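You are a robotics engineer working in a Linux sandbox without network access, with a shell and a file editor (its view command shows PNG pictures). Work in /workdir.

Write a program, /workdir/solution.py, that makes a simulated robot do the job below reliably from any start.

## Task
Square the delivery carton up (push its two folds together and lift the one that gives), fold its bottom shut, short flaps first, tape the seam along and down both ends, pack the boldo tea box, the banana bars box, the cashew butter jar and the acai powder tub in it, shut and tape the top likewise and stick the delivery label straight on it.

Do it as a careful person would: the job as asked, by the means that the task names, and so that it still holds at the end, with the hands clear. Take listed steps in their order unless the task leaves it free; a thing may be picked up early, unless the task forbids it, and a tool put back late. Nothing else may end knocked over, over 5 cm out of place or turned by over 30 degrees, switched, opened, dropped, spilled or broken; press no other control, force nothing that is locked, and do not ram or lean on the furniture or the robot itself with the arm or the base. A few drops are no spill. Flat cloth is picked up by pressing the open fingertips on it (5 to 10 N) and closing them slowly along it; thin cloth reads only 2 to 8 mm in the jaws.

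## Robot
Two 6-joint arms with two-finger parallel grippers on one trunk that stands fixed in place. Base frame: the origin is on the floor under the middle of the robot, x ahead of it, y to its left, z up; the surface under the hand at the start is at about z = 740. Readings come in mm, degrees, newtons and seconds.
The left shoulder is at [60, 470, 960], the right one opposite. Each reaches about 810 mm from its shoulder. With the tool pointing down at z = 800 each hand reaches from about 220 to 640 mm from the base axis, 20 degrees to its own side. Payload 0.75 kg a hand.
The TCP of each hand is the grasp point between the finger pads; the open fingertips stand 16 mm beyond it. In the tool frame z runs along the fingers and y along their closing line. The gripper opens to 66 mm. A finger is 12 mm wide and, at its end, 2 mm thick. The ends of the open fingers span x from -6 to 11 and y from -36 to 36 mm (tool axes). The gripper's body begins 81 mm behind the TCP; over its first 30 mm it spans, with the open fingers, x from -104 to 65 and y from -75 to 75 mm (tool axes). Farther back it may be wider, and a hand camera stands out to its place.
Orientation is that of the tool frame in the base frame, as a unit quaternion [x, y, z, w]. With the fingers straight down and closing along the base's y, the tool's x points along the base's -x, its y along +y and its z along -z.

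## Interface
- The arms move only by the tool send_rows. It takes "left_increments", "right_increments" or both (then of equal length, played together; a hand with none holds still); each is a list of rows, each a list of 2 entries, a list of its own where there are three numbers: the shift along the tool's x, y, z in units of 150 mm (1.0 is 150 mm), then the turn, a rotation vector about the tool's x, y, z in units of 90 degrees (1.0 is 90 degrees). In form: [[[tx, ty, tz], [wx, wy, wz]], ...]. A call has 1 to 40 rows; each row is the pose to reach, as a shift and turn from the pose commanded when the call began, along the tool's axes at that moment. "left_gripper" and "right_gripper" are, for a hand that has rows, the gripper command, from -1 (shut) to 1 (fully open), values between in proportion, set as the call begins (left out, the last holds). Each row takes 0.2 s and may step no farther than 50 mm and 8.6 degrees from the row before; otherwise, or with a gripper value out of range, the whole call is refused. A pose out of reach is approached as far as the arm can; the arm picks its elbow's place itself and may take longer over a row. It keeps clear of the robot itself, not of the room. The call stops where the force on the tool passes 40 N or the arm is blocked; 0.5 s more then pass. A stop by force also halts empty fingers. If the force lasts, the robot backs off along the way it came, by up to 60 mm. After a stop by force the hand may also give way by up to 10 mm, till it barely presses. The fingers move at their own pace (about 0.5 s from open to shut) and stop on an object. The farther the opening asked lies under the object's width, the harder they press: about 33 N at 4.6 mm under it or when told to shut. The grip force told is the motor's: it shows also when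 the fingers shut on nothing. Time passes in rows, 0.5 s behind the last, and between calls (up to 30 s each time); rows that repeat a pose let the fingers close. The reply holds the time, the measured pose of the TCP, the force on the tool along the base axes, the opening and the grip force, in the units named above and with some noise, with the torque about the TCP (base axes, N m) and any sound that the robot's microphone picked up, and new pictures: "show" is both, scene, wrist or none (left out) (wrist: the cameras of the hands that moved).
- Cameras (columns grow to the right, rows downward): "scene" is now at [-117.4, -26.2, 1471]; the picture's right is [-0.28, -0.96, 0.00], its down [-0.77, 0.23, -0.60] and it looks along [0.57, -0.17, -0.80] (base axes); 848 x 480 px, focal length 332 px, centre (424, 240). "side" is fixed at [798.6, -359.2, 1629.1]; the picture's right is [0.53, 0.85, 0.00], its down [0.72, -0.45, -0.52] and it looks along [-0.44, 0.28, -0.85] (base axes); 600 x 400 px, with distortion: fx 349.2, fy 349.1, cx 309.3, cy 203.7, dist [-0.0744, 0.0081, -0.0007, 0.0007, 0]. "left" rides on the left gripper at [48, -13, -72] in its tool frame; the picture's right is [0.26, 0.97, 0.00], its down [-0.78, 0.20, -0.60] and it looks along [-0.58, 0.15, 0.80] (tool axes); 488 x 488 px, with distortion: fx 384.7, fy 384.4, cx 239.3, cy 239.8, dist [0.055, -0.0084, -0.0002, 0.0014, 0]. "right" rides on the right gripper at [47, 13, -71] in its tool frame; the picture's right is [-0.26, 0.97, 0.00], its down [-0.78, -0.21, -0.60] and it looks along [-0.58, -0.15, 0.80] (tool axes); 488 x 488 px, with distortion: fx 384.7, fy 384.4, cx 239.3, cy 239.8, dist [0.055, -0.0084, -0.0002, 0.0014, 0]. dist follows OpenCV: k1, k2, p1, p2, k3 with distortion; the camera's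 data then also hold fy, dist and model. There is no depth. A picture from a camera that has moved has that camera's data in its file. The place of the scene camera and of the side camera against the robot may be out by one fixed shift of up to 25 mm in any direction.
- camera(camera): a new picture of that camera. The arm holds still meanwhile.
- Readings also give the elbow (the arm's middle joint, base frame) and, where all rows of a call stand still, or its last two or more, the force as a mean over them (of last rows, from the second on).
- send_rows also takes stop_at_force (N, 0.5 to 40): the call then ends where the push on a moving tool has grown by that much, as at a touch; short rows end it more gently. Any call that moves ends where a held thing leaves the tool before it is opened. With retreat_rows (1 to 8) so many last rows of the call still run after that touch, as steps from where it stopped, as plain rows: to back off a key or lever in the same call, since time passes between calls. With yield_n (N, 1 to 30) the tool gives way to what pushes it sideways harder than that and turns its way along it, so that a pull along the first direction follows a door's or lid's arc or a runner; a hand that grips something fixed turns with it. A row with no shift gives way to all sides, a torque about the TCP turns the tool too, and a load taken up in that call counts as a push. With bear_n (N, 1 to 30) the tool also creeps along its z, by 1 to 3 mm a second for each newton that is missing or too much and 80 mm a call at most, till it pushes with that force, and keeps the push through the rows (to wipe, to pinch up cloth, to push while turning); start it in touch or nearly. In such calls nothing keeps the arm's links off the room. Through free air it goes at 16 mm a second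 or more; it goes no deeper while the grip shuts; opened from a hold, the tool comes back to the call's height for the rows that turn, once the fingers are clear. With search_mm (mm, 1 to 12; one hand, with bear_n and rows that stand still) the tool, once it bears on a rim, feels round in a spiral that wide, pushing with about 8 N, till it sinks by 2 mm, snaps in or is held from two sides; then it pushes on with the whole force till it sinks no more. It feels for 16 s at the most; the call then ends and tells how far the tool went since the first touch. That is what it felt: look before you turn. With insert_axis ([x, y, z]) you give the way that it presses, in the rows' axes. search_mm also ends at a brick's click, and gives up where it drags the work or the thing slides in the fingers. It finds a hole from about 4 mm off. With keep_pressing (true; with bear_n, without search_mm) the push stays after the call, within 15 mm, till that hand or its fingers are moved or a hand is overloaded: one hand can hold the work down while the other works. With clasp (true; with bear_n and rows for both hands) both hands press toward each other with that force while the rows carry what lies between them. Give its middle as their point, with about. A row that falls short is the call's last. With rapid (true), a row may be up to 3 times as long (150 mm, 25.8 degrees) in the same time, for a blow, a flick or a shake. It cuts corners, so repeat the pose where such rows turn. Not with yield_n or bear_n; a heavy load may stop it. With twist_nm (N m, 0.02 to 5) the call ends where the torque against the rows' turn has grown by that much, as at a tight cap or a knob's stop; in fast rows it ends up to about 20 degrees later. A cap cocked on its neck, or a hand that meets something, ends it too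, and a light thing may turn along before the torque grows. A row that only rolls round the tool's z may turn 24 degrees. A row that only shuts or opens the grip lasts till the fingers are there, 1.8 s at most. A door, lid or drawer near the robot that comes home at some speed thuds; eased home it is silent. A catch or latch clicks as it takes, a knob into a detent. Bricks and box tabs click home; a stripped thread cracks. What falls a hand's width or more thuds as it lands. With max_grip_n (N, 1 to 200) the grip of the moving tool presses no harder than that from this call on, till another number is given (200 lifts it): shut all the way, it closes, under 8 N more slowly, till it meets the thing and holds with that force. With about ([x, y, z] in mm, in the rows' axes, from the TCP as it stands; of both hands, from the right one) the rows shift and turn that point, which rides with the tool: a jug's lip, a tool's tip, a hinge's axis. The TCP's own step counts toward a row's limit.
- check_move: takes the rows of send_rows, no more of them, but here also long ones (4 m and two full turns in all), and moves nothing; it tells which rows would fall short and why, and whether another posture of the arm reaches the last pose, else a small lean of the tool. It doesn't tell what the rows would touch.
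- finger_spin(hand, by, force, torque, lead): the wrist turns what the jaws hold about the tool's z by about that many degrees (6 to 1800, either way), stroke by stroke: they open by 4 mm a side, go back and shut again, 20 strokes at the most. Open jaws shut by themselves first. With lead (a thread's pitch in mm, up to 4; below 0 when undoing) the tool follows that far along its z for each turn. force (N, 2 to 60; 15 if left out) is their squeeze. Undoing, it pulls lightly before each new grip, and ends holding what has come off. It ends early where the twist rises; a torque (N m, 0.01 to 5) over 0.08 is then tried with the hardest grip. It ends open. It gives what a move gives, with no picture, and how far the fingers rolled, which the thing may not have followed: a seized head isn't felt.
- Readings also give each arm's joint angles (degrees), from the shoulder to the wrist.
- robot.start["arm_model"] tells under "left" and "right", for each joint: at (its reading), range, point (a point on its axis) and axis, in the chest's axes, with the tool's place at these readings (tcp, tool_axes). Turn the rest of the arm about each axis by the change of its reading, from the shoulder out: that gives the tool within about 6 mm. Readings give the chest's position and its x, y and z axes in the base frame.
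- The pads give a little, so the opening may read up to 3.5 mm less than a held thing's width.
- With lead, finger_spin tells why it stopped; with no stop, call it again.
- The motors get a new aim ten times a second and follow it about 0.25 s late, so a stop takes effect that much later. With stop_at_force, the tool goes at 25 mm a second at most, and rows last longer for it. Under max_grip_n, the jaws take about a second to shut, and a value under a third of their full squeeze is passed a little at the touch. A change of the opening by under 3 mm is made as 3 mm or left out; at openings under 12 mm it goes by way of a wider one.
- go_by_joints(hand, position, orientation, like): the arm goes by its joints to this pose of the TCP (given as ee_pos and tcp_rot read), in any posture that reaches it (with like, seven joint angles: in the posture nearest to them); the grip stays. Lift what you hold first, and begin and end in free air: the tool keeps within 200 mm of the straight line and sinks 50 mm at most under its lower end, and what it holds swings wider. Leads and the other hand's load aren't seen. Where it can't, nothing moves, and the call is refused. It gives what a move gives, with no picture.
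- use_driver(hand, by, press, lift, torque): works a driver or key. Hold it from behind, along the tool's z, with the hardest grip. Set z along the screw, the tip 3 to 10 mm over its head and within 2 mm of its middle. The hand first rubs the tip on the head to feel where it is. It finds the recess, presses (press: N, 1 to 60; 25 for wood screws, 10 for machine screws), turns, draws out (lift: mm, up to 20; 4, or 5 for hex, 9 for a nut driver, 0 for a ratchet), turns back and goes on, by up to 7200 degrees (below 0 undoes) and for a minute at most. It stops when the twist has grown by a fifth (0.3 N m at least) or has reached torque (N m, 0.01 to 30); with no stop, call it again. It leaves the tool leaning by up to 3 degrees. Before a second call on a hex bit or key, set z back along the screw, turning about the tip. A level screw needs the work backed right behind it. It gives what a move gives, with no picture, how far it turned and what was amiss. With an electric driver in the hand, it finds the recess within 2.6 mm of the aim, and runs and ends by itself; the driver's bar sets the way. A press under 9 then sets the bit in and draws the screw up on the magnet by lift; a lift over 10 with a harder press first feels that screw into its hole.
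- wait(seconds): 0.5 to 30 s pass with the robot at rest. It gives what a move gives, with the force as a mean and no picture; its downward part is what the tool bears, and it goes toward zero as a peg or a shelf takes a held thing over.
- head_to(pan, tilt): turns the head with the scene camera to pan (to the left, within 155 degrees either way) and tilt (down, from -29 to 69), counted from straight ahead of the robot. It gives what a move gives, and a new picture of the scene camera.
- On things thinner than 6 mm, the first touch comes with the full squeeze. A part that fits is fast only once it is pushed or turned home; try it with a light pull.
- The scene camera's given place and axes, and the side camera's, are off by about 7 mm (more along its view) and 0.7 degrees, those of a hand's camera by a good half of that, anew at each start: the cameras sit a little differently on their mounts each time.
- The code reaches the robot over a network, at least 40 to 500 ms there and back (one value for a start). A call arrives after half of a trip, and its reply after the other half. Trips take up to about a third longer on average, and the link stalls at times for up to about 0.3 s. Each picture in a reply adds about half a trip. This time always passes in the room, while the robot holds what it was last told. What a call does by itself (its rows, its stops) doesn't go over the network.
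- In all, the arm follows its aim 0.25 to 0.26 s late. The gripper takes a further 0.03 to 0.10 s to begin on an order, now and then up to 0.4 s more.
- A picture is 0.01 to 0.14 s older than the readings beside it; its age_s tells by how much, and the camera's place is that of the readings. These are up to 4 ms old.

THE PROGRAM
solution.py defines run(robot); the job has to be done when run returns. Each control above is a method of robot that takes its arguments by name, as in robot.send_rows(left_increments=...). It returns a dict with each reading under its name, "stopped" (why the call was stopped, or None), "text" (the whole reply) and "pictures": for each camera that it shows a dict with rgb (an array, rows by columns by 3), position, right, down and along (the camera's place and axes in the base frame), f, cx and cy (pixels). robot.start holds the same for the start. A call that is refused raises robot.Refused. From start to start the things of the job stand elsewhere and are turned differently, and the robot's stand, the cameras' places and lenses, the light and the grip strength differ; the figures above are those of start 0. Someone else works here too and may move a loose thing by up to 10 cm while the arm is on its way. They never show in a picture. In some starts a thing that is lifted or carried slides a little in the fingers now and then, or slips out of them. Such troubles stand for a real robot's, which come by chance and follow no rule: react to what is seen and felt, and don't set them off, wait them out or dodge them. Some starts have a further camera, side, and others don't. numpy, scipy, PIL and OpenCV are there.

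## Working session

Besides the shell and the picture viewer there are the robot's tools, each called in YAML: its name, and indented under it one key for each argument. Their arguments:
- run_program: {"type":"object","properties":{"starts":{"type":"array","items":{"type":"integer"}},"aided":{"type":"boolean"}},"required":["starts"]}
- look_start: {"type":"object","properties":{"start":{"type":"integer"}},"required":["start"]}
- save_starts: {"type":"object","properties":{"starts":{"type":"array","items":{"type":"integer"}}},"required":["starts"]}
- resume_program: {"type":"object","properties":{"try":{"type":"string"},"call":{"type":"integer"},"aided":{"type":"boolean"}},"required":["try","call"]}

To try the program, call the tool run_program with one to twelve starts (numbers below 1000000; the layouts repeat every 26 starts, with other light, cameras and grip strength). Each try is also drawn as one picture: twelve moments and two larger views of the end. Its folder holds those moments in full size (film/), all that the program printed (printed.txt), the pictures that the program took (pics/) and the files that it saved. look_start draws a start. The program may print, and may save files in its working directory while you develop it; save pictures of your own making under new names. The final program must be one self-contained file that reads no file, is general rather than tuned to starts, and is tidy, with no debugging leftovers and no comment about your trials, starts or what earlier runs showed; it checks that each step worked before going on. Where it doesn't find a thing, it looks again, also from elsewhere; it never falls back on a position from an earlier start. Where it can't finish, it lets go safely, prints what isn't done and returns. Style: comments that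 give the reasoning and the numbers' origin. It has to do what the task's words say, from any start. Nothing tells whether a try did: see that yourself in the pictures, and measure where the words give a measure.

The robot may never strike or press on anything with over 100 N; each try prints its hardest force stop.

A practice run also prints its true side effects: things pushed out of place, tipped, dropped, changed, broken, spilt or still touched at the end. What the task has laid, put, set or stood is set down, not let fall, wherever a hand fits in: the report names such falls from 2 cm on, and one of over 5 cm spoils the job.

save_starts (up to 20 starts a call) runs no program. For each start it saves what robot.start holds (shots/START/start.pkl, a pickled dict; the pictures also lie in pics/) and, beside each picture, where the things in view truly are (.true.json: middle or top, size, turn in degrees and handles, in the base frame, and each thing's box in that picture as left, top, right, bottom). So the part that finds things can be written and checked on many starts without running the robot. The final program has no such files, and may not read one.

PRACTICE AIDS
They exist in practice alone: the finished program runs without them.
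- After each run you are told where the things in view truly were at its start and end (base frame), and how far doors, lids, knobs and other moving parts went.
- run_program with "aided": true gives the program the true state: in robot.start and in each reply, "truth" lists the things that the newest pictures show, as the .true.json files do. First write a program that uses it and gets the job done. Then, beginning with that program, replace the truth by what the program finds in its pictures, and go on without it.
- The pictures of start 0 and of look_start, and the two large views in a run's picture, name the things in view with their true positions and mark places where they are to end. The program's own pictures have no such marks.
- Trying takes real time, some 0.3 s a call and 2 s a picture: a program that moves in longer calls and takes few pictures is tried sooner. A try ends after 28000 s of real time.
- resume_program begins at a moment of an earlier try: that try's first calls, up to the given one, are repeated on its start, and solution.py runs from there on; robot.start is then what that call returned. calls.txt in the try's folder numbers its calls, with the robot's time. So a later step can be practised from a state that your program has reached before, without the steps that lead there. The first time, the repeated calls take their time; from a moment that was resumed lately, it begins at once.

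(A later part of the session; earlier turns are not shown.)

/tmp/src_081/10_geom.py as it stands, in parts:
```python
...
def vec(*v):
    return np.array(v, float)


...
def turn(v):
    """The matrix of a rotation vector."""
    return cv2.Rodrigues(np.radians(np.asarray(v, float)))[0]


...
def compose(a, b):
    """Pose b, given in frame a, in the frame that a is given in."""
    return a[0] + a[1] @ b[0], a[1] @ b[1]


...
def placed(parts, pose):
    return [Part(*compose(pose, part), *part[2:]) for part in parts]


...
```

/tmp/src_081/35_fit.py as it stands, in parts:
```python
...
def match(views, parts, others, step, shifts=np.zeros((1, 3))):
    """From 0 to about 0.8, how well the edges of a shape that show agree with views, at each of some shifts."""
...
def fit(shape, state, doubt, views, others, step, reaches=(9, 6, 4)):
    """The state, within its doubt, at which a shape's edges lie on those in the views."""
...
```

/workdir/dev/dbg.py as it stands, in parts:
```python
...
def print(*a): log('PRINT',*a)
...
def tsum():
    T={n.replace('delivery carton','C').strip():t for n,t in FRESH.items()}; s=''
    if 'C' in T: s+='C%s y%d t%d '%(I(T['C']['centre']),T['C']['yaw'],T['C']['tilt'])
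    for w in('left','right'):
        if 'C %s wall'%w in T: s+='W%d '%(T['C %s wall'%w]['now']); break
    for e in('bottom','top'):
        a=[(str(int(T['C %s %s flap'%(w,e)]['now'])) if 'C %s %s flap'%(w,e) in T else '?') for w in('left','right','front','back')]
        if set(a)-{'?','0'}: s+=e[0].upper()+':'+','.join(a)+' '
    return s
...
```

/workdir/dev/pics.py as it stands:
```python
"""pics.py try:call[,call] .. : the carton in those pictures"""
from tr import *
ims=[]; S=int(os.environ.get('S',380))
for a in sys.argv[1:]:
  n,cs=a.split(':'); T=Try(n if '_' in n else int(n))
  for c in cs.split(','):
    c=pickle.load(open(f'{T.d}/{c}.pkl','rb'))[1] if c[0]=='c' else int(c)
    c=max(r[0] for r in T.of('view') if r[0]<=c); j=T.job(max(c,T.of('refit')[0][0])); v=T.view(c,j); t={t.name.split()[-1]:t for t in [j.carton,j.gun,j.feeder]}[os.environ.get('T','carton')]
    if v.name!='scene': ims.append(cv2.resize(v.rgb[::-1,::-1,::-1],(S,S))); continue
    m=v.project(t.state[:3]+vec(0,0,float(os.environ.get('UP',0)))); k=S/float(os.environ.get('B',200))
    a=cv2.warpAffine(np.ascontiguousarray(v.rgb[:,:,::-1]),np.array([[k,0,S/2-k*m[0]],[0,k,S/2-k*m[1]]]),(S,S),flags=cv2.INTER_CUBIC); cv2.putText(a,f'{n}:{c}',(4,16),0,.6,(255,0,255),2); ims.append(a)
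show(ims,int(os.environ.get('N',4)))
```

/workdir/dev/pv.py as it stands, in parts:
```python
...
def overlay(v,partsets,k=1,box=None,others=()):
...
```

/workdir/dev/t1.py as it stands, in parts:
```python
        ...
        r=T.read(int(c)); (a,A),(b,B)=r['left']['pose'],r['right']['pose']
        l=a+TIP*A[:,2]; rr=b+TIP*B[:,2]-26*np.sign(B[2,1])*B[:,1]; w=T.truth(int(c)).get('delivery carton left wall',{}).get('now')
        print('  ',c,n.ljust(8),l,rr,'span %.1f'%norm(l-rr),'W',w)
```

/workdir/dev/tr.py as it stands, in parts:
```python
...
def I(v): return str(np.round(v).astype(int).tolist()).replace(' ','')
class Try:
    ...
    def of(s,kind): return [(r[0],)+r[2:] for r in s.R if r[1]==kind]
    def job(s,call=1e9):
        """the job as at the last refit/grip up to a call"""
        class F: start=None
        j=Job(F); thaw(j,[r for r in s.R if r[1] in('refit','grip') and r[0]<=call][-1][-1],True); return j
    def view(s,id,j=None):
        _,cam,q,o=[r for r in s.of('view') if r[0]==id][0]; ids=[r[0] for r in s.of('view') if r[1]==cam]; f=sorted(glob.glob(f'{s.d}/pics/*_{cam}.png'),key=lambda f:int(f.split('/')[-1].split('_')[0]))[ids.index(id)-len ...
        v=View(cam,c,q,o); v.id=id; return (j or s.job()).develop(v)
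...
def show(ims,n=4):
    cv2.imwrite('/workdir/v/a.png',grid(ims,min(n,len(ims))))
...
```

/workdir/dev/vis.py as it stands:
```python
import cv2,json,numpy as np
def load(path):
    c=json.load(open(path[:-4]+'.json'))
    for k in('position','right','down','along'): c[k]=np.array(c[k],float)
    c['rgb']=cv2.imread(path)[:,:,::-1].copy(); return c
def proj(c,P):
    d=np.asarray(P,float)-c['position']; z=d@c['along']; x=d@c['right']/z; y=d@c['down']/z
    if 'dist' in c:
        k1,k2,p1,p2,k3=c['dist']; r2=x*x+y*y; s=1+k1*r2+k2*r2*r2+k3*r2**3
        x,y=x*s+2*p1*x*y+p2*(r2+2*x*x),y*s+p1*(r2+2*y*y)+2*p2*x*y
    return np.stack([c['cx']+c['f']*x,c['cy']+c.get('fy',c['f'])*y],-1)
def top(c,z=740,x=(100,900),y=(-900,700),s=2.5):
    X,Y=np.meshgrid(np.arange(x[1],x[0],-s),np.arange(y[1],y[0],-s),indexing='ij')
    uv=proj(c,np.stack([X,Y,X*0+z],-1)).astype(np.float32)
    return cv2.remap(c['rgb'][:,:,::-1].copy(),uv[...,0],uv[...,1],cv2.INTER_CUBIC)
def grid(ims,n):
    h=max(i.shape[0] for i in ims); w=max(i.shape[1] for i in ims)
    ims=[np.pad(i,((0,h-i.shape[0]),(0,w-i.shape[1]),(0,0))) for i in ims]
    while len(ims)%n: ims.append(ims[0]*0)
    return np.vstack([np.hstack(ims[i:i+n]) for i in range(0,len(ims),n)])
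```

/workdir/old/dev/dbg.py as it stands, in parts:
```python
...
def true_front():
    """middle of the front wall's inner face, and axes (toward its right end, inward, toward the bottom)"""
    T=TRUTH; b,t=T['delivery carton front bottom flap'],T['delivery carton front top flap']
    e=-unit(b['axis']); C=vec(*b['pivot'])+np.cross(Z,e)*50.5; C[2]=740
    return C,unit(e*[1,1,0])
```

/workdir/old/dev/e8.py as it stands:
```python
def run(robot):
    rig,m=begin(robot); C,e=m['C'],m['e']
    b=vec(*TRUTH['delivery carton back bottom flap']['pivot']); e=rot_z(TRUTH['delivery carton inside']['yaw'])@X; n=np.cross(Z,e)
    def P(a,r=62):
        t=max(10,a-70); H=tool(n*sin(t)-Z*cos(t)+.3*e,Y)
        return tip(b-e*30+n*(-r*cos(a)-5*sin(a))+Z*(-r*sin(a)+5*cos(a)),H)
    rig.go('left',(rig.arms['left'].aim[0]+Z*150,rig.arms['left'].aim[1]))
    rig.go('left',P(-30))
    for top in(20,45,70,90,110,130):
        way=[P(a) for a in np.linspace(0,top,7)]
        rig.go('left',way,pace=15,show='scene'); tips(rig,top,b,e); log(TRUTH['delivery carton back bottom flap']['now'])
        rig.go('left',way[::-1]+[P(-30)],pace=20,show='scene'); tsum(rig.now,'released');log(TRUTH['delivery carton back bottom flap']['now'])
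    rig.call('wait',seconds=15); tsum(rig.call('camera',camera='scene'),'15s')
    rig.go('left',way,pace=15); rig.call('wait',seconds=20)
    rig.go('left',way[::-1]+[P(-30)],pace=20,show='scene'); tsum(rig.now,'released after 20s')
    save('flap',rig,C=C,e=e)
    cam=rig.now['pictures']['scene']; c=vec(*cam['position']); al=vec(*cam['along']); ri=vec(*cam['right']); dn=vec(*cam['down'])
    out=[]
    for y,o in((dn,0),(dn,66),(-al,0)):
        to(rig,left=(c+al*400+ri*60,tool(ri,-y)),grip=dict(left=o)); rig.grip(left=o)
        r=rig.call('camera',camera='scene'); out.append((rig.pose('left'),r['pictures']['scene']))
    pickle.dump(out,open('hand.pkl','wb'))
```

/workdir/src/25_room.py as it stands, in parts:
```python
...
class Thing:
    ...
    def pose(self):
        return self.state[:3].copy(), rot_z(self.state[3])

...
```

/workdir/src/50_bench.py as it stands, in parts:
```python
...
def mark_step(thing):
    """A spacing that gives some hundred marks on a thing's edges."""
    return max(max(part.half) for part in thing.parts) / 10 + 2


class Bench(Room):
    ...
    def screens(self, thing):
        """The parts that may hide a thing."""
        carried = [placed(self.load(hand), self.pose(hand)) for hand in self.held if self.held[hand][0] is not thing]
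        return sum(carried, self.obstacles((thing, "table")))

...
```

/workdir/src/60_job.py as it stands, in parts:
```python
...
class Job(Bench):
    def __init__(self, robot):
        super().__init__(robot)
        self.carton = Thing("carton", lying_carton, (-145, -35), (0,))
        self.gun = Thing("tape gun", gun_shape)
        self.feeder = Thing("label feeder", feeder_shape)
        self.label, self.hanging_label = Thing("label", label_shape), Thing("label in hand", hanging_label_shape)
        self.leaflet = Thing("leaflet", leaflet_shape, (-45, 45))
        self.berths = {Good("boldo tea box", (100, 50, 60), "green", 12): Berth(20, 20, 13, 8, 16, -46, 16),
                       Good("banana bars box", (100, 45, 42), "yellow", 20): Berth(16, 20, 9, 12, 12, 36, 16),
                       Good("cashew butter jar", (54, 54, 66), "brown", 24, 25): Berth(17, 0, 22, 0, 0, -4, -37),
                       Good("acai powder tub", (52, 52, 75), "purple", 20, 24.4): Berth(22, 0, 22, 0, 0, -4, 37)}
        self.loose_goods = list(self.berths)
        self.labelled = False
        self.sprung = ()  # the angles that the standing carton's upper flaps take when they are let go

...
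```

```bash
cd /workdir/dev && B=220 S=400 N=4 python3 pics.py 8:301,306,310,314,320,330,334,346; for s in 8 14 3 11 20 19; do echo "-- $s"; grep -A8 ' dip R' ../runs/082_start$s/log.txt | grep ' press L\| lean R\|chose' | cut -c1-100; done
```

```text
-- 8
    chose L ['press', 'away'] [4] gap 12 [52,41,57,24,42,145]
  #306 t537 press L m[-8,-6,-4] F[4,-3,24] o65 W88 B:90,90,90,90 T:?,0,-5,? 
  #310 t542 lean R m[18,2,-3] F[-1,2,1] o22 W88 B:90,90,90,90 T:?,0,-5,? 
  #314 t546 lean R m[23,1,-4] F[-3,6,-13] o22 W88 B:90,90,90,90 T:?,0,-5,? 
  #318 t550 lean R m[22,1,-4] F[-4,6,-14] o22 W88 B:90,90,90,90 T:?,0,-5,? 
-- 14
    chose L ['press', 'away'] [11] gap 11 [47,47,50,-145,-40,-46]
  #296 t521 press L m[-3,-1,-2] F[8,-3,21] o65 W87 B:90,90,90,90 
  #300 t526 lean R m[2,-1,-3] F[-6,2,1] o23 W87 B:90,90,90,90 
    chose L ['press', 'away'] [11] gap 9 [48,54,50,42,36,124]
  #706 t1144 press L m[-3,-1,-4] F[5,-1,20] o66 W87 B:89,?,90,90 T:90,90,90,90 
  #710 t1149 lean R m[5,0,-1] F[-4,0,1] o24 W87 B:89,?,90,90 T:90,90,90,90 
    chose L ['press', 'away'] [11] gap 9 [48,55,49,42,36,124]
  #809 t1320 press L m[-4,-2,-4] F[3,-1,20] o66 W87 B:89,?,90,90 T:90,90,90,90 
  #813 t1326 lean R m[3,0,-1] F[-5,0,2] o24 W87 B:89,?,90,90 T:90,90,90,90 
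-- 3
    chose L ['press', 'away'] [4] gap 12 [52,43,54,24,43,146]
  #293 t504 press L m[-8,-6,-2] F[0,-1,24] o65 W87 B:90,90,90,90 T:?,0,-4,? 
  #297 t509 lean R m[-2,-2,-1] F[-6,2,1] o22 W87 B:90,90,90,90 T:?,0,-3,? 
    chose L ['press', 'away'] [4] gap 10 [52,48,58,-150,-35,-42]
  #742 t1149 press L m[-7,2,-4] F[-11,6,26] o66 W87 B:89,?,90,90 T:90,90,90,90 
  #746 t1154 lean R m[-1,-1,-2] F[-8,2,2] o22 W87 B:89,?,90,90 T:90,90,90,90 
-- 11
    chose L ['press', 'away'] [4] gap 12 [51,42,56,-155,-43,-36]
  #284 t523 press L m[-8,-5,-3] F[-5,2,23] o66 C[473,-66,866] y155 t90 W87 B:90,90,90,90 T:?,?,-4,? 
  #288 t528 lean R m[0,-1,-1] F[-7,2,2] o22 C[474,-66,866] y155 t90 W87 B:90,90,90,90 T:?,?,-4,? 
    chose L ['press', 'away'] [4] gap 10 [52,48,58,-149,-36,-45]
  #698 t1172 press L m[-7,1,-4] F[-7,4,24] o65 C[470,-73,792] y-28 t90 W87 B:89,?,90,? T:90,90,90,90
  #702 t1177 lean R m[0,-1,-2] F[-7,2,1] o22 C[471,-74,792] y-28 t90 W87 B:89,?,90,? T:90,90,90,90 
-- 20
    chose L ['press', 'away'] [11] gap 11 [47,45,54,-141,-40,-52]
  #346 t568 press L m[-4,-3,-3] F[6,-2,21] o66 W87 B:90,90,90,90 
  #350 t573 lean R m[4,-2,-1] F[-6,1,2] o23 W87 B:90,90,90,90 
    chose L ['press', 'away'] [11] gap 9 [48,53,52,43,34,123]
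  #771 t1118 press L m[-4,-2,-5] F[-12,4,21] o66 W87 B:89,?,90,90 T:90,90,90,90 
  #775 t1122 lean R m[8,1,-2] F[-4,-2,1] o25 W87 B:89,?,90,90 T:90,90,90,90 
-- 19
    chose L ['press', 'away'] [4] gap 12 [52,41,58,-154,-42,-37]
  #266 t465 press L m[-8,-6,-3] F[5,-3,24] o66 W87 B:90,90,90,90 T:?,0,-7,? 
  #270 t470 lean R m[0,-2,-1] F[-7,1,2] o22 W87 B:90,90,90,90 T:?,0,-5,? 
```

View /workdir/v/a.png

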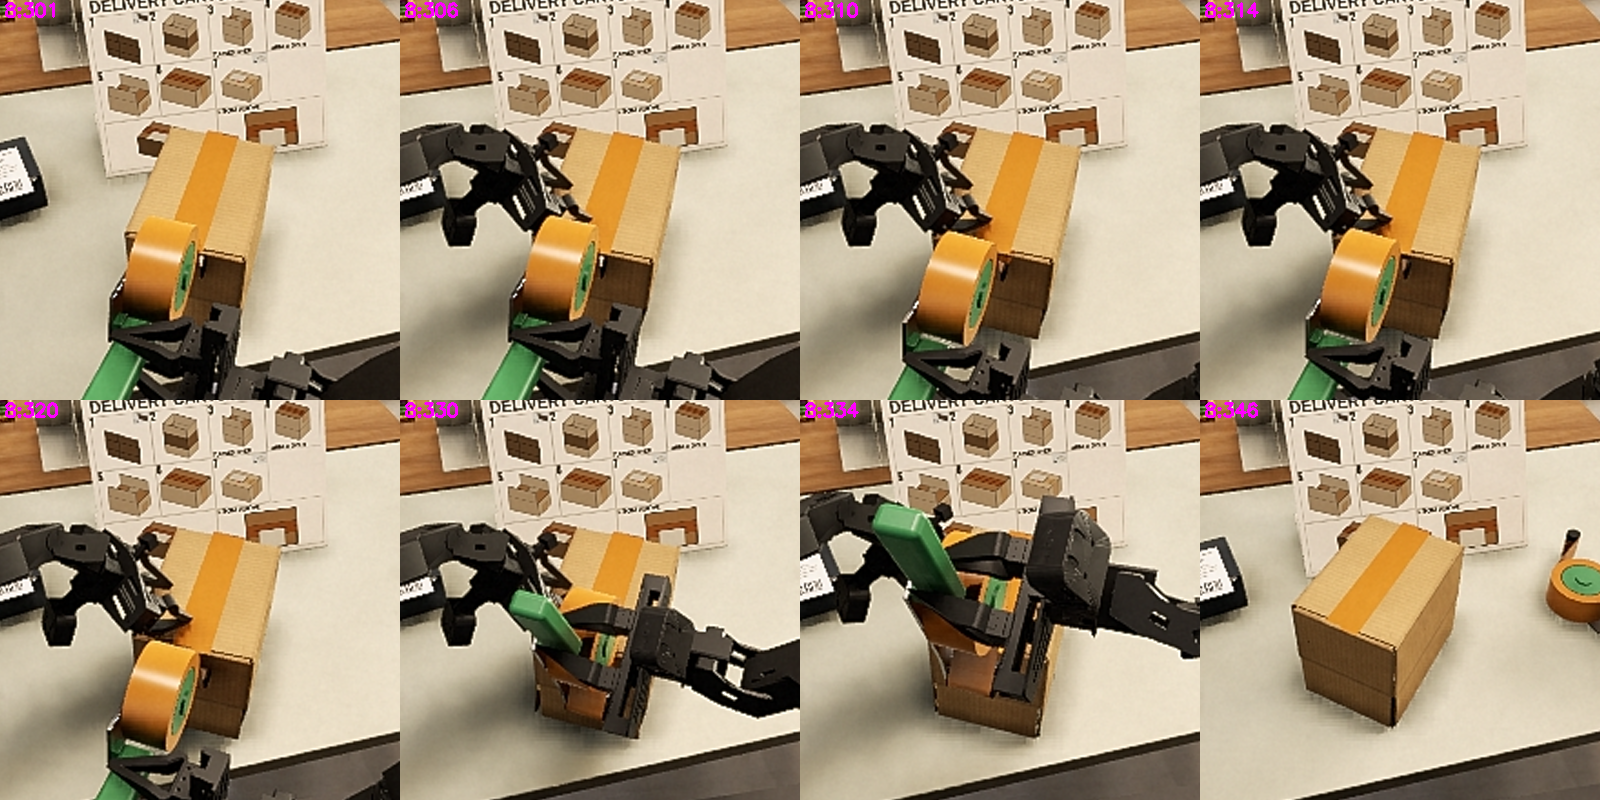

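```bash
cd /workdir/dev && F=1 P='begin|run|edge|dip|dismount|lean|upper|lower' python3 t3.py 8 3 14 20 | cut -c1-700; python3 - <<'E'
from tr import *
T=Try(8); 
for c,t in T.of('truth'):
    if 275<=c<=346:
        s=''
        for n in ('delivery carton left wall','delivery carton right wall','delivery carton front bottom flap','delivery carton back bottom flap','tape gun'):
            if n in t: s+=' %s%s y%d t%d'%(n.replace('delivery carton ','')[:7],I(t[n]['centre']),t[n].get('yaw',0),t[n].get('tilt',0))
        if c in(277,278,280,292,297,299,301,306,308,310,320,330,332,334,335,336,337,338,339,340,342): print(c,s)
E
```

```text
-- 8

 R R RR begi[49,1,20] h97 M49 o22.4 m[2,-2,4]; RR run[-72,0,21] h92 M43 o22.4 m[0,-1,5]; R edge[-103,-4,15] h88 M28 o22.4 m[-3,0,-7]; dip[-105,-4,0] h12 M34 o22.4 m[2,-2,-8]; dism[-139,-2,-4] h9 M38 o22.4 m[0,-2,-3]; lean[-112,-7,1] h6 M46 o22.4 m[18,2,-3]; uppe[-111,-6,-20] h6 M33 o22.4 m[19,2,-5]; lean[-107,-9,-1] h5 M40 o22.4 m[23,1,-4]; uppe[-107,-9,-19] h5 M38 o22.4 m[23,2,-6]; lean[-107,-9,3] h4 M54 o22.4 m[22,1,-4]; uppe[-107,-9,-18] h5 M39 o22.4 m[23,1,-6]; S
-- 3

 R R RR begi[53,0,15] h96 M26 o21.6 m[2,-1,1]; RR run[-66,-2,16] h90 M19 o21.6 m[2,-2,1]; R edge[-98,-1,16] h88 M11 o21.6 m[2,-1,1]; dip[-97,-1,14] h9 M-28 o21.6 m[-1,-1,-3]; dism[-132,-2,-3] h9 M37 o21.6 m[0,-1,-2]; R lean[-126,-1,-5] h8 M57 o21.6 m[-2,-2,-1]; R uppe[-125,-1,-28] h9 M51 o21.6 m[0,-1,-4]; R lowe[-125,-2,-46] h9 M58 o21.6 m[1,-1,-4]; S 
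 R R RR begi[53,-2,12] h96 M28 o21.6 m[2,-1,-2]; RR run[-66,-3,13] h90 M17 o21.6 m[1,0,-2]; R edge[-99,-4,13] h88 M10 o21.6 m[1,-2,-2]; R dip[-96,-3,14] h15 M-20 o21.6 m[1,-2,-2]; dism[-131,-1,-3] h15 M33 o21.6 m[1,0,-2]; R lean[-124,-1,-3] h13 M76 o21.6 m[-1,-1,-2]; R uppe[-122,-2,-26] h20 M64 o21.6 m[2,-1,-4]; R lowe[-120,-3,-38] h23 M73 o22.0 m[-1,-1,-5]; S
-- 14

 R R RR begi[51,0,17] h96 M33 o21.9 m[0,-1,3]; RRR run[-66,2,18] h90 M36 o21.9 m[0,-1,3]; R edge[-101,-1,18] h89 M24 o21.9 m[0,-2,3]; R dip[-97,-1,14] h9 M-31 o21.9 m[-1,-1,-4]; dism[-133,0,-5] h9 M38 o21.9 m[0,0,-3]; R lean[-123,-2,-9] h8 M68 o23.2 m[2,-1,-3]; R uppe[-121,-2,-19] h6 M69 o23.5 m[1,-2,-5]; lowe[-120,-4,-33] h4 M69 o24.0 m[2,-3,-6]; lean[-111,-7,7] h3 M89 o26.2 m[10,-1,-5]; uppe[-115,-1,9] h-2 M100 o26.7 m[2,-2,-6]; R lean[-113,-3,35] h-5 M107 o27.8 m[3,-2,-4]; uppe[-113,-3,34] h-10 M83 o27.8 m[3,-2,-4]; R lowe[-113,-2,20] h-11 M64 o27.8 m[2,-2,-5]; S 
 R R RR begi[52,0,17] h97 M37 o22.1 m[2,-1,2]; RRR run[-69,-2,19] h91 M34 o22.1 m[0,-2,3]; R edge[-99,-1,19] h89 M21 o22.1 m[2,-2,4]; R dip[-97,-1,15] h15 M-23 o21.9 m[-2,-1,-2]; dism[-133,-1,-5] h16 M39 o21.9 m[-1,-1,-3]; SR lean[-118,-2,-2] h14 M75 o24.3 m[5,0,-1]; R uppe[-113,-3,-5] h13 M78 o25.1 m[0,-2,-5]; SR S 
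 R R RR begi[53,0,14] h96 M33 o21.9 m[2,-1,0]; RR run[-67,-2,16] h90 M29 o21.9 m[1,-1,1]; R edge[-100,-1,16] h89 M18 o21.9 m[1,-1,1]; R dip[-97,-1,15] h16 M-23 o21.9 m[-1,-1,-2]; dism[-132,-2,-5] h16 M39 o21.9 m[0,-1,-3]; R lean[-119,0,-1] h13 M80 o23.5 m[3,0,-1]; R uppe[-112,-3,-11] h15 M69 o24.3 m[3,-1,-5]; SR lowe[-106,-4,-22] h18 M72 o25.1 m[3,-2,-6]; S
-- 20

 R R RR begi[47,1,18] h96 M30 o21.8 m[2,-2,3]; RRR run[-74,4,19] h91 M29 o21.8 m[2,-2,3]; R edge[-107,6,19] h89 M28 o21.8 m[0,-1,3]; R dip[-102,4,15] h9 M-31 o21.8 m[0,-1,-2]; R dism[-138,5,-7] h9 M34 o21.8 m[-1,-2,-5]; R lean[-127,3,-7] h8 M66 o23.4 m[4,-2,-1]; R uppe[-125,3,-18] h5 M71 o24.2 m[3,-2,-5]; lowe[-123,2,-26] h3 M76 o24.6 m[2,-3,-4]; lean[-117,0,13] h1 M95 o26.1 m[7,-2,-5]; uppe[-121,3,12] h-3 M87 o26.1 m[2,-2,-4]; R lean[-115,0,30] h-4 M90 o26.9 m[7,-2,-6]; uppe[-116,2,23] h-6 M78 o26.9 m[5,-2,-5]; R lowe[-117,2,11] h-8 M63 o26.9 m[4,-3,-5]; S 
 R R RR begi[63,-13,-58] h96 M38 o22.2 m[3,-1,0]; RRR run[-56,-14,-57] h91 M31 o22.2 m[2,-1,0]; R edge[-98,-16,-62] h89 M41 o22.2 m[-5,0,-5]; dip[-98,-14,-76] h20 M56 o23.8 m[-5,-2,-7]; dism[-122,-14,-78] h16 M36 o23.8 m[0,-1,-4]; R lean[-100,-14,-62] h9 M85 o24.6 m[8,1,-2]; uppe[-98,-15,-73] h11 M67 o24.6 m[3,-2,-6]; R lowe[-93,-15,-89] h16 M67 o24.6 m[4,-1,-5]; S
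277  left wa[536,-180,866] y0 t0 right w[334,-84,866] y0 t0 front b[453,-98,917] y0 t0 back bo[417,-166,917] y0 t0
278  left wa[536,-180,866] y0 t0 right w[334,-84,866] y0 t0 front b[453,-98,917] y0 t0 back bo[417,-166,917] y0 t0
280  left wa[536,-180,866] y0 t0 right w[334,-84,866] y0 t0 front b[453,-98,917] y0 t0 back bo[417,-166,917] y0 t0
292  left wa[535,-179,866] y0 t0 right w[333,-84,866] y0 t0 front b[453,-97,917] y0 t0 back bo[416,-166,917] y0 t0
297  left wa[535,-179,866] y0 t0 right w[333,-84,866] y0 t0 front b[453,-97,917] y0 t0 back bo[416,-166,917] y0 t0
299  left wa[538,-181,866] y0 t0 right w[336,-86,866] y0 t0 front b[456,-99,917] y0 t0 back bo[419,-167,917] y0 t0
301  right w[357,-99,866] y0 t0 front b[476,-110,917] y0 t0 back bo[441,-179,917] y0 t0
306  left wa[557,-199,866] y0 t0 right w[353,-107,866] y0 t0 front b[473,-118,917] y0 t0 back bo[437,-187,916] y0 t0
308  left wa[557,-199,866] y0 t0 right w[353,-107,866] y0 t0 front b[473,-119,917] y0 t0 back bo[437,-187,916] y0 t0
310  left wa[557,-199,866] y0 t0 right w[353,-107,866] y0 t0 front b[473,-119,917] y0 t0 back bo[437,-187,916] y0 t0
320  left wa[557,-199,866] y0 t0 right w[353,-107,866] y0 t0 front b[473,-119,917] y0 t0 back bo[437,-187,917] y0 t0
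330  left wa[557,-198,866] y0 t0 right w[353,-106,866] y0 t0 front b[473,-118,917] y0 t0 back bo[438,-187,917] y0 t0
332  left wa[557,-198,866] y0 t0 right w[353,-106,866] y0 t0 front b[473,-118,917] y0 t0 back bo[438,-187,917] y0 t0
334  left wa[560,-193,866] y0 t0 right w[356,-102,866] y0 t0 front b[476,-113,917] y0 t0 back bo[440,-182,917] y0 t0
335  right w[356,-102,866] y0 t0 front b[476,-113,917] y0 t0 back bo[440,-182,917] y0 t0
336  left wa[560,-193,866] y0 t0 right w[356,-102,866] y0 t0 front b[476,-113,917] y0 t0 back bo[440,-182,917] y0 t0
337  left wa[560,-193,866] y0 t0 right w[356,-102,866] y0 t0 front b[476,-113,917] y0 t0 back bo[440,-182,917] y0 t0
338  left wa[577,-184,866] y0 t0 back bo[462,-147,917] y0 t0
339  left wa[577,-184,866] y0 t0 back bo[462,-147,917] y0 t0
340  left wa[577,-184,866] y0 t0 back bo[462,-147,917] y0 t0
342  left wa[577,-184,866] y0 t0 back bo[462,-147,917] y0 t0
```

```bash
cd /workdir && grep -n -B7 'has slipped' runs/082_start20/log.txt | grep -v chose | cut -c1-130; grep -n -B4 'gun has been moved' runs/082_start14/log.txt | cut -c1-130; grep -h '^    grip' runs/08[12]_*/log.txt; cd dev; python3 - <<'E'
from tr import *
for n in (8,14,19,3,11,20):
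    T=Try(n); print(n,[(c[0],T.job(c[0]).now['right_gripper_force']) for c in T.of('grip')])
E
```

```text
128-    see tape gun [221] 0.72 [576,-512,769,32] d[0,0,0,0]
130-    see tape gun [223, 224] 0.68 [576,-512,769,32] d[0,0,0,0]
131-  #225 t365 over R m[0,1,0] F[-5,4,1] o44 
132-  #227 t367 down R m[-1,0,-2] F[1,-1,4] o44 C[513,-60,866] y154 t90 W87 B:90,90,90,90 
133-  #230 t374 up R m[-3,1,-1] F[1,-3,-12] o22 C[513,-60,866] y154 t90 W87 B:90,90,90,90 
135:  EXC <run_path>.Trouble: the tape gun has slipped in the fingers < check_grip:1728 < check_grip:2379 < tape:2153 < go:2445
--
156-    see tape gun [258] 0.73 [576,-511,769,33] d[0,0,0,0]
158-    see tape gun [262, 263] 0.68 [576,-511,769,33] d[0,0,0,0]
159-  #264 t436 over R m[-1,-2,1] F[12,-9,-4] o45 
160-  #268 t439 down R m[-2,0,-2] F[0,1,3] o45 C[512,-58,866] y153 t90 W87 B:90,90,90,90 
161-  #271 t447 up R m[-2,0,1] F[8,-12,-11] o22 C[512,-58,866] y153 t90 W87 B:90,90,90,90 
163:  EXC <run_path>.Trouble: the tape gun has slipped in the fingers < check_grip:1728 < check_grip:2379 < tape:2153 < go:2445
429-    see carton [746] 0.58 [477,-146,844,-27,90,89,90,89,90] d[0,-1,0,0,0,-1,0,-1,0]
430-    see tape gun [747] 0.43 [606,-540,768,21] d[0,0,0,1]
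431-    chose R ['down', 'up'] [0] gap 38 [-7,47,58,0,75,151]
432-    see tape gun [750, 751] 0.63 [620,-536,768,21] d[14,5,0,-1]
433:  EXC <run_path>.Trouble: the tape gun has been moved < confirm:1628 < reach:1664 < take:1671 < take_gun:2083 < tape:2150 < go
    grip [ 0.  -0.   0.7] [ 0.1  4.  -0.1]
    grip [ 1.  -0.   0.6] [-0.2  0.  -0.1]
    grip [ 0.8 -0.  -0.3] [-0.4  1.2 -0. ]
    grip [ 1.7 -0.1  0.4] [-0.3  1.5 -0. ]
    grip [ 0.1 -0.   0.4] [-0.3 -0.2 -0.2]
    grip [1.  0.  1.3] [0.1 4.1 0.2]
    grip [-0.3 -0.  -1.2] [ 0.2  4.1 -0. ]
    grip [ 0.6 -0.  -0.2] [-0.  0.  0.]
    grip [ 0.7 -0.   0.3] [-0.2  0.3  0.2]
    grip [ 1.7 -0.1 -0.1] [ 0.   3.4 -0. ]
    grip [ 0.6 -0.  -0.1] [-0.1  3.6  0.2]
    grip [ 0.5 -0.  -1.1] [-0.5  0.7  0.2]
    grip [ 1.8 -0.1  0.5] [-0.4  0.5 -0.2]
    grip [ 1.3 -0.1 -0.9] [-0.   4.6  0.1]
    grip [ 1.2 -0.1 -0.6] [-0.4  4.2  0.1]
    grip [ 0.5 -0.1 -2.6] [-0.3 -0.2 -0. ]
    grip [ 0.7 -0.  -1.6] [-0.5  0.4  0.5]
    grip [ 0.5 -0.   2.2] [-1.5  3.9  0.2]
8 [(276, 24.7)]
14 [(266, 22.2), (676, 22.2), (779, 21.9)]
19 [(236, 32.7)]
3 [(263, 32.9), (712, 33.1)]
11 [(254, 33.5), (668, 33.2)]
20 [(233, 22.9), (274, 23.2), (317, 23.5), (741, 23.2)]
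```

```bash
cd /workdir && cat dev/pv.py | head -40; sed -n 1,95p src/30_sight.py; sed -n 136,200p runs/082_start20/log.txt | grep -v 'chose\|see \(leaf\|label\|cashew\|acai\|banana\|boldo\)' | cut -c1-110 | head -44
```

```text
import glob,pickle,time,sys,json,os
for f in sorted(glob.glob('/workdir/src/*.py')): exec(compile(open(f).read(),f,'exec'))
np.set_printoptions(precision=1,suppress=True,linewidth=170)
from vis import grid
def tour(d):
    E=pickle.load(open(d+'/err.pkl','rb')); V=[]; T={}
    for n,c,q,t in pickle.load(open(d+'/tour.pkl','rb')):
        c['rgb']=cv2.imdecode(c['rgb'],1); V.append(View(n,c,q).correct(E)); T.update({k['name']:k for k in t})
    return V,T
def crop(v,P,size=300,marks=(),pad=12):
    uv=v.project(np.array(P)); c=(uv.min(0)+uv.max(0))/2; k=size/(np.ptp(uv,axis=0).max()+pad*2); M=np.array([[k,0,size/2-k*c[0]],[0,k,size/2-k*c[1]]])
    a=cv2.warpAffine(np.ascontiguousarray(v.rgb[:,:,::-1]),M,(size,size),flags=cv2.INTER_CUBIC)
    for p in uv: cv2.circle(a,tuple(np.int32((M@[*p,1])*16)),14,(255,0,255),-1,cv2.LINE_AA,4)
    return a
def overlay(v,partsets,k=1,box=None,others=()):
    a=cv2.resize(np.ascontiguousarray(v.rgb[:,:,::-1]),None,fx=k,fy=k,interpolation=cv2.INTER_CUBIC); allp=[]
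    for parts,c in zip(partsets,[(255,0,255),(0,200,0),(255,128,0),(0,0,255)]*9):
        P=seen_marks(v,parts,list(others),max(3,max(max(p.half) for p in parts)/25))[2]
        if len(P): allp.append(v.project(P))
        for p in v.project(P): cv2.circle(a,tuple(np.int32(((p+.5)*k-.5)*16)),10,c,-1,cv2.LINE_AA,4)
    if box:
        P=np.vstack(allp) if allp else np.array([[0,0],v.rgb.shape[1::-1]]); c=(P.min(0)+P.max(0))/2*k; s=box/(np.ptp(P,axis=0).max()*k*1.25+20)
        a=cv2.warpAffine(a,np.array([[s,0,box/2-s*c[0]],[0,s,box/2-s*c[1]]]),(box,box),flags=cv2.INTER_AREA)
    return a
# --------------------------------------------------------------- calibration
# What is unknown at a start, with its likely size: for each arm the six joints'
# zeros, and for each camera its shift and turn along its own axes.
DOUBT = {"left": vec(1, 1, 1, 2, 2, 2, 3, 3, 6, 0.5, 0.5, 0.5), "scene": vec(*[1] * 6, 15, 15, 18, 0.7, 0.7, 0.7)}
DOUBT["right"] = DOUBT["left"]
# Postures that look at the table's far middle, picked from many so that the zeros come out surest.
TOUR = {"left": [(27, 29, 66, 64, 66, 26), (27, 19, 73, 32, 87, 3), (56, 45, 61, -38, 47, 7),
                 (74, 50, 60, -83, 70, -112), (93, -25, 146, -54, 73, 28), (92, -35, 150, -106, 51, -97),
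                 (3, -40, 140, -97, -64, -139), (5, 0, 148, -79, -76, 147), (74, 42, 65, 104, -61, 47),
                 (77, 43, 67, 132, -65, -125)],
        "right": [(-29, -25, 141, 59, 86, -41), (-40, -23, 146, 72, 97, -21), (35, 18, 77, 41, 46, 93),
                  (55, 47, 58, -52, 93, 10), (64, 36, 63, -59, 74, -77), (100, -17, 133, -93, 76, -80),
                  (93, -17, 156, -60, 83, 47), (-18, 10, 113, -121, -83, 133), (83, -43, 157, 72, -53, 70),
                  (60, 42, 63, 140, -67, -79)]}

# The tones of things less the table's, measured in pictures under many lights.
COLOURS = {"white": (0, -0.03, 0), "card": (-0.62, 0.55, 0.06), "green": (-0.5, -0.06, 0.4),
           "yellow": (-0.25, 0.85, 0.2), "brown": (-1, 1.03, -0.04), "purple": (-0.48, -0.18, -0.5),
           "orange": (-0.45, 1.1, 0.2), "black": (-1.7, -0.08, -0.02), "print": (-0.63, 0.71, 0.04)}


class View:
    """A picture and its camera, whose given place is corrected by the calibration."""

    def __init__(self, name, picture, joints, openings=None):
        self.name, self.rgb, self.joints, self.openings = name, picture["rgb"], joints, openings
        axes = np.column_stack([picture[axis] for axis in ("right", "down", "along")])
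        self.given = vec(*picture["position"]), Rotation.from_matrix(axes).as_matrix()
        self.eye, self.axes = self.given
        self.focal = vec(picture["f"], picture.get("fy", picture["f"]))
        self.centre = vec(picture["cx"], picture["cy"]) - 0.5  # counted from the first pixel's middle
        self.dist = vec(*picture.get("dist", np.zeros(5)))
        self.arms = np.full(self.rgb.shape[:2], np.inf, np.float32)  # how far off an arm is, where one shows
        self.white = np.zeros(3)

    def correct(self, errors):
        zero, shift, tilt = np.split(errors[self.name], (6, 9))
        self.eye, self.axes = self.given[0] + self.given[1] @ shift, self.given[1] @ turn(tilt)
        if self.name in HANDS:
            q = self.joints[self.name]
            (p0, R0), (p, R) = forward(self.name, q), forward(self.name, q + zero)
            self.eye, self.axes = p + R @ R0.T @ (self.eye - p0), R @ R0.T @ self.axes
        return self

    def project(self, points):
        d = (points - self.eye) @ self.axes
        x, y = np.moveaxis(np.clip(d[..., :2] / np.maximum(d[..., 2:], 1), -1.6, 1.6), -1, 0)
        k1, k2, p1, p2, k3 = self.dist
        r = x * x + y * y
        s = 1 + r * (k1 + r * (k2 + r * k3)) + 2 * (p1 * y + p2 * x)
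        return np.stack([x * s + p2 * r, y * s + p1 * r], -1) * self.focal + self.centre

    def rays(self, pixels):
        xy = cv2.undistortPoints(((pixels - self.centre) / self.focal)[:, None], np.eye(3), self.dist)[:, 0]
        rays = np.c_[xy, np.ones(len(xy))] @ self.axes.T
        return rays / np.linalg.norm(rays, axis=1, keepdims=True)

    def cover(self, spheres):
        """Mark what an arm hides."""
        middles, radii = spheres[:, :3], spheres[:, 3]
        depth = (middles - self.eye) @ self.axes[:, 2]
        far = np.linalg.norm(middles - self.eye, axis=1)
        for k in np.argsort(-far):
            if depth[k] > 0.45 * far[k]:
                size = (1.15 * radii[k] + 2) * self.focal[0] * far[k] / depth[k] ** 2
                cv2.circle(self.arms, self.project(middles[k]).astype(int).tolist(), int(size + 2), far[k], -1)

    def shows(self, points, parts=()):
        """Which points are in the picture, and neither behind an arm nor behind one of the parts."""
        seen = look_up(self.arms, self.project(points)) > np.linalg.norm(points - self.eye, axis=-1) + 15
        if parts:
            middle, axes, half = stacked(parts)
            half[[part.round for part in parts], :2] *= 0.7  # the box inside a cylinder
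            start = (self.eye - middle[:, None]) @ axes
            ray = (points - self.eye) @ axes + 1e-9
            half = np.maximum(half - 0.7, 0.01)[:, None] * np.sign(ray)
            enter, leave = ((-half - start) / ray).max(2), ((half - start) / ray).min(2)
            seen &= ~(enter < np.minimum(leave, 0.998)).any(0)
        return seen

    @cached_property
    def tones(self):
        """Brightness, red against blue, green against both; as logarithms, so that shade shifts only the first."""
        logs = np.log(cv2.GaussianBlur(np.float32(self.rgb), None, 1.5 if self.name in HANDS else 0.7) + 16)
        return cv2.transform(logs, np.float32([[1 / 3] * 3, [1, 0, -1], [-0.5, 1, -0.5]]))

    @cached_property
    def contrast(self):
        """The picture in shades that put an edge where it truly is, colour counting for more than shadow."""
        blurred = cv2.GaussianBlur(np.float32(self.rgb), None, 1.5 if self.name in HANDS else 0.6)
        return cv2.transform(blurred, np.float32([[0.25] * 3, [1, 0, -1], [-0.7, 1.4, -0.7]]))

    @cached_property
    def grain(self):
        """The cosine and sine of twice the angle of the edges' normal; faint or tangled edges count little."""
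  RECOVER
  #242 t408 down R m[-1,2,1] F[-10,9,2] o22 W87 B:88,88,52,52 
  #245 t410 up R m[-1,0,1] F[2,-1,-6] o45 W87 B:88,88,52,52 
    see carton [247] 0.59 [473,-127,917,-27,86,51,89,53,0] d[-1,2,0,-1,-2,-1,1,1,0]
    see tape gun [247] 0.73 [576,-511,769,33] d[1,0,0,0]
    see carton [247] 0.60 [473,-127,917,-27,85,51,90,53,0] d[0,0,0,0,-1,0,1,0,0]
== 4 tape the bottom #247 t415 real 902
    see carton [251, 252] 0.44 [471,-126,917,-27,86,50,90,52,0] d[-1,1,0,0,0,-2,1,-1,0]
  #253 t426 over L m[0,1,-1] F[18,-12,0] o66 
  #254 t428 near L m[0,0,-2] F[0,1,2] o66 
  #256 t430 press L m[-1,2,-3] F[3,-4,23] o66 C[512,-58,866] y153 t90 W87 B:90,90,90,90 T:?,0,1,? 
    see carton [257] 0.55 [472,-127,917,-27,90,90,90,90,0] d[1,-1,0,0,0,0,0,0,0]
    see tape gun [258] 0.73 [576,-511,769,33] d[0,0,0,0]
    see tape gun [262, 263] 0.68 [576,-511,769,33] d[0,0,0,0]
  #264 t436 over R m[-1,-2,1] F[12,-9,-4] o45 
  #268 t439 down R m[-2,0,-2] F[0,1,3] o45 C[512,-58,866] y153 t90 W87 B:90,90,90,90 
  #271 t447 up R m[-2,0,1] F[8,-12,-11] o22 C[512,-58,866] y153 t90 W87 B:90,90,90,90 
  EXC <run_path>.Trouble: the tape gun has slipped in the fingers < check_grip:1728 < check_grip:2379 < tape:2
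  RECOVER
  #283 t480 down R m[-1,1,0] F[-10,8,0] o22 W87 B:88,88,52,52 T:?,0,1,? 
  #286 t483 up R m[2,0,0] F[2,-1,-6] o45 W87 B:88,88,52,52 T:?,0,1,? 
    see carton [288] 0.59 [471,-125,917,-28,86,52,90,52,0] d[-1,2,0,-1,-2,0,2,0,0]
    see tape gun [288] 0.73 [577,-510,769,33] d[3,0,0,0]
    see carton [288] 0.58 [471,-124,917,-28,85,52,90,52,0] d[0,0,0,0,-1,0,0,0,0]
== 4 tape the bottom #288 t488 real 1051
    see carton [292, 293] 0.44 [469,-123,917,-28,85,51,89,52,0] d[-2,1,0,0,0,-1,-1,-1,0]
  #294 t499 over L m[1,0,3] F[18,-12,1] o66 
  #297 t501 near L m[2,-1,-1] F[2,-1,5] o66 
  #299 t503 press L m[-1,2,-3] F[4,-3,23] o66 C[511,-56,866] y152 t90 W87 B:90,90,90,90 T:?,0,1,? 
    see carton [300] 0.53 [470,-125,917,-28,90,88,90,91,0] d[1,-2,0,0,0,-2,0,1,0]
    see tape gun [301] 0.73 [578,-510,769,33] d[1,0,0,0]
    see tape gun [305, 306] 0.67 [578,-509,769,33] d[0,0,0,0]
  #307 t510 over R m[-5,1,-1] F[14,-10,-3] o45 
  #311 t513 down R m[-1,0,0] F[2,0,4] o45 C[511,-56,866] y152 t90 W87 B:90,90,90,90 
  #314 t520 up R m[-3,1,-4] F[2,-3,-10] o22 C[511,-56,866] y152 t90 W87 B:90,90,90,90 
    grip [ 1.3 -0.1 -0.9] [-0.   4.6  0.1]
  #321 t533 behind R m[-2,-1,-5] F[1,-1,0] o22 W87 B:90,90,90,90 T:?,0,1,? 
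  ! 323 send_rows ['heard: rip'] None
  #324 t536 stick R m[-5,2,1] F[7,3,-12] o25 W87 B:90,90,90,90 T:?,0,1,? 
  ! 325 send_rows ['heard: rip'] None
  #326 t538 climb R m[-5,2,2] F[8,4,-12] o25 W87 B:90,90,90,90 T:?,0,1,? 
  #328 t539 ease R m[0,0,-1] F[13,9,-7] o22 W87 B:90,90,90,90 T:?,0,1,? 
  #330 t542 mount R m[0,0,-1] F[13,11,-5] o22 W87 B:90,90,90,90 T:?,0,1,? 
  ! 331 send_rows ['heard: rip, rip'] None
```

```bash
cd /workdir/dev && cat > cg.py <<'E'
from tr import *
ims=[]
for a in sys.argv[1:]:
  n,k=a.split(':'); T=Try(int(n) if '_' not in n else n); c=T.of('grip')[int(k)][0]; j=T.job(c); V=[T.view(c+1,j),T.view(c+2,j)]
  thing,grip=j.held['right']; pose=compose(j.pose('right'),grip); others=j.screens(thing); step=mark_step(thing); doubt=vec(3,1,3,1,4,1)
  shape=lambda x: placed(thing.shape(),compose(pose,(x[:3],turn(x[3:]))))
  F=[fit(shape,doubt*vec(0,0,0,0,k,0),doubt,V,others,step) for k in (0,1,2,3,4,5,-1)]; M=[match(V,shape(x),others,step)[0] for x in F]; print(a,np.round(M,2).tolist(),F[np.argmax(M)])
  ims+=[overlay(v,[shape(F[np.argmax(M)])],2,380,others) for v in V]
show(ims)
E
python3 cg.py 20:0 20:1 20:2 8:0
```

```text
20:0 [-0.07, -0.1, -0.08, -0.08, 0.14, 0.32, -0.11] [ 1.7 -0.1  0.5 -0.5 21.3 -0. ]
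20:1 [-0.07, -0.12, -0.09, -0.05, 0.03, 0.09, -0.11] [-0.1 -0.  -2.1 -0.6 19.8  0.1]
20:2 [0.27, 0.51, 0.44, 0.2, -0.04, -0.13, 0.06] [ 1.3 -0.1 -0.9 -0.   4.6  0.1]
8:0 [0.43, 0.46, 0.25, 0.01, 0.01, -0.02, 0.2] [ 0.5 -0.   2.2 -1.5  3.9  0.2]
```

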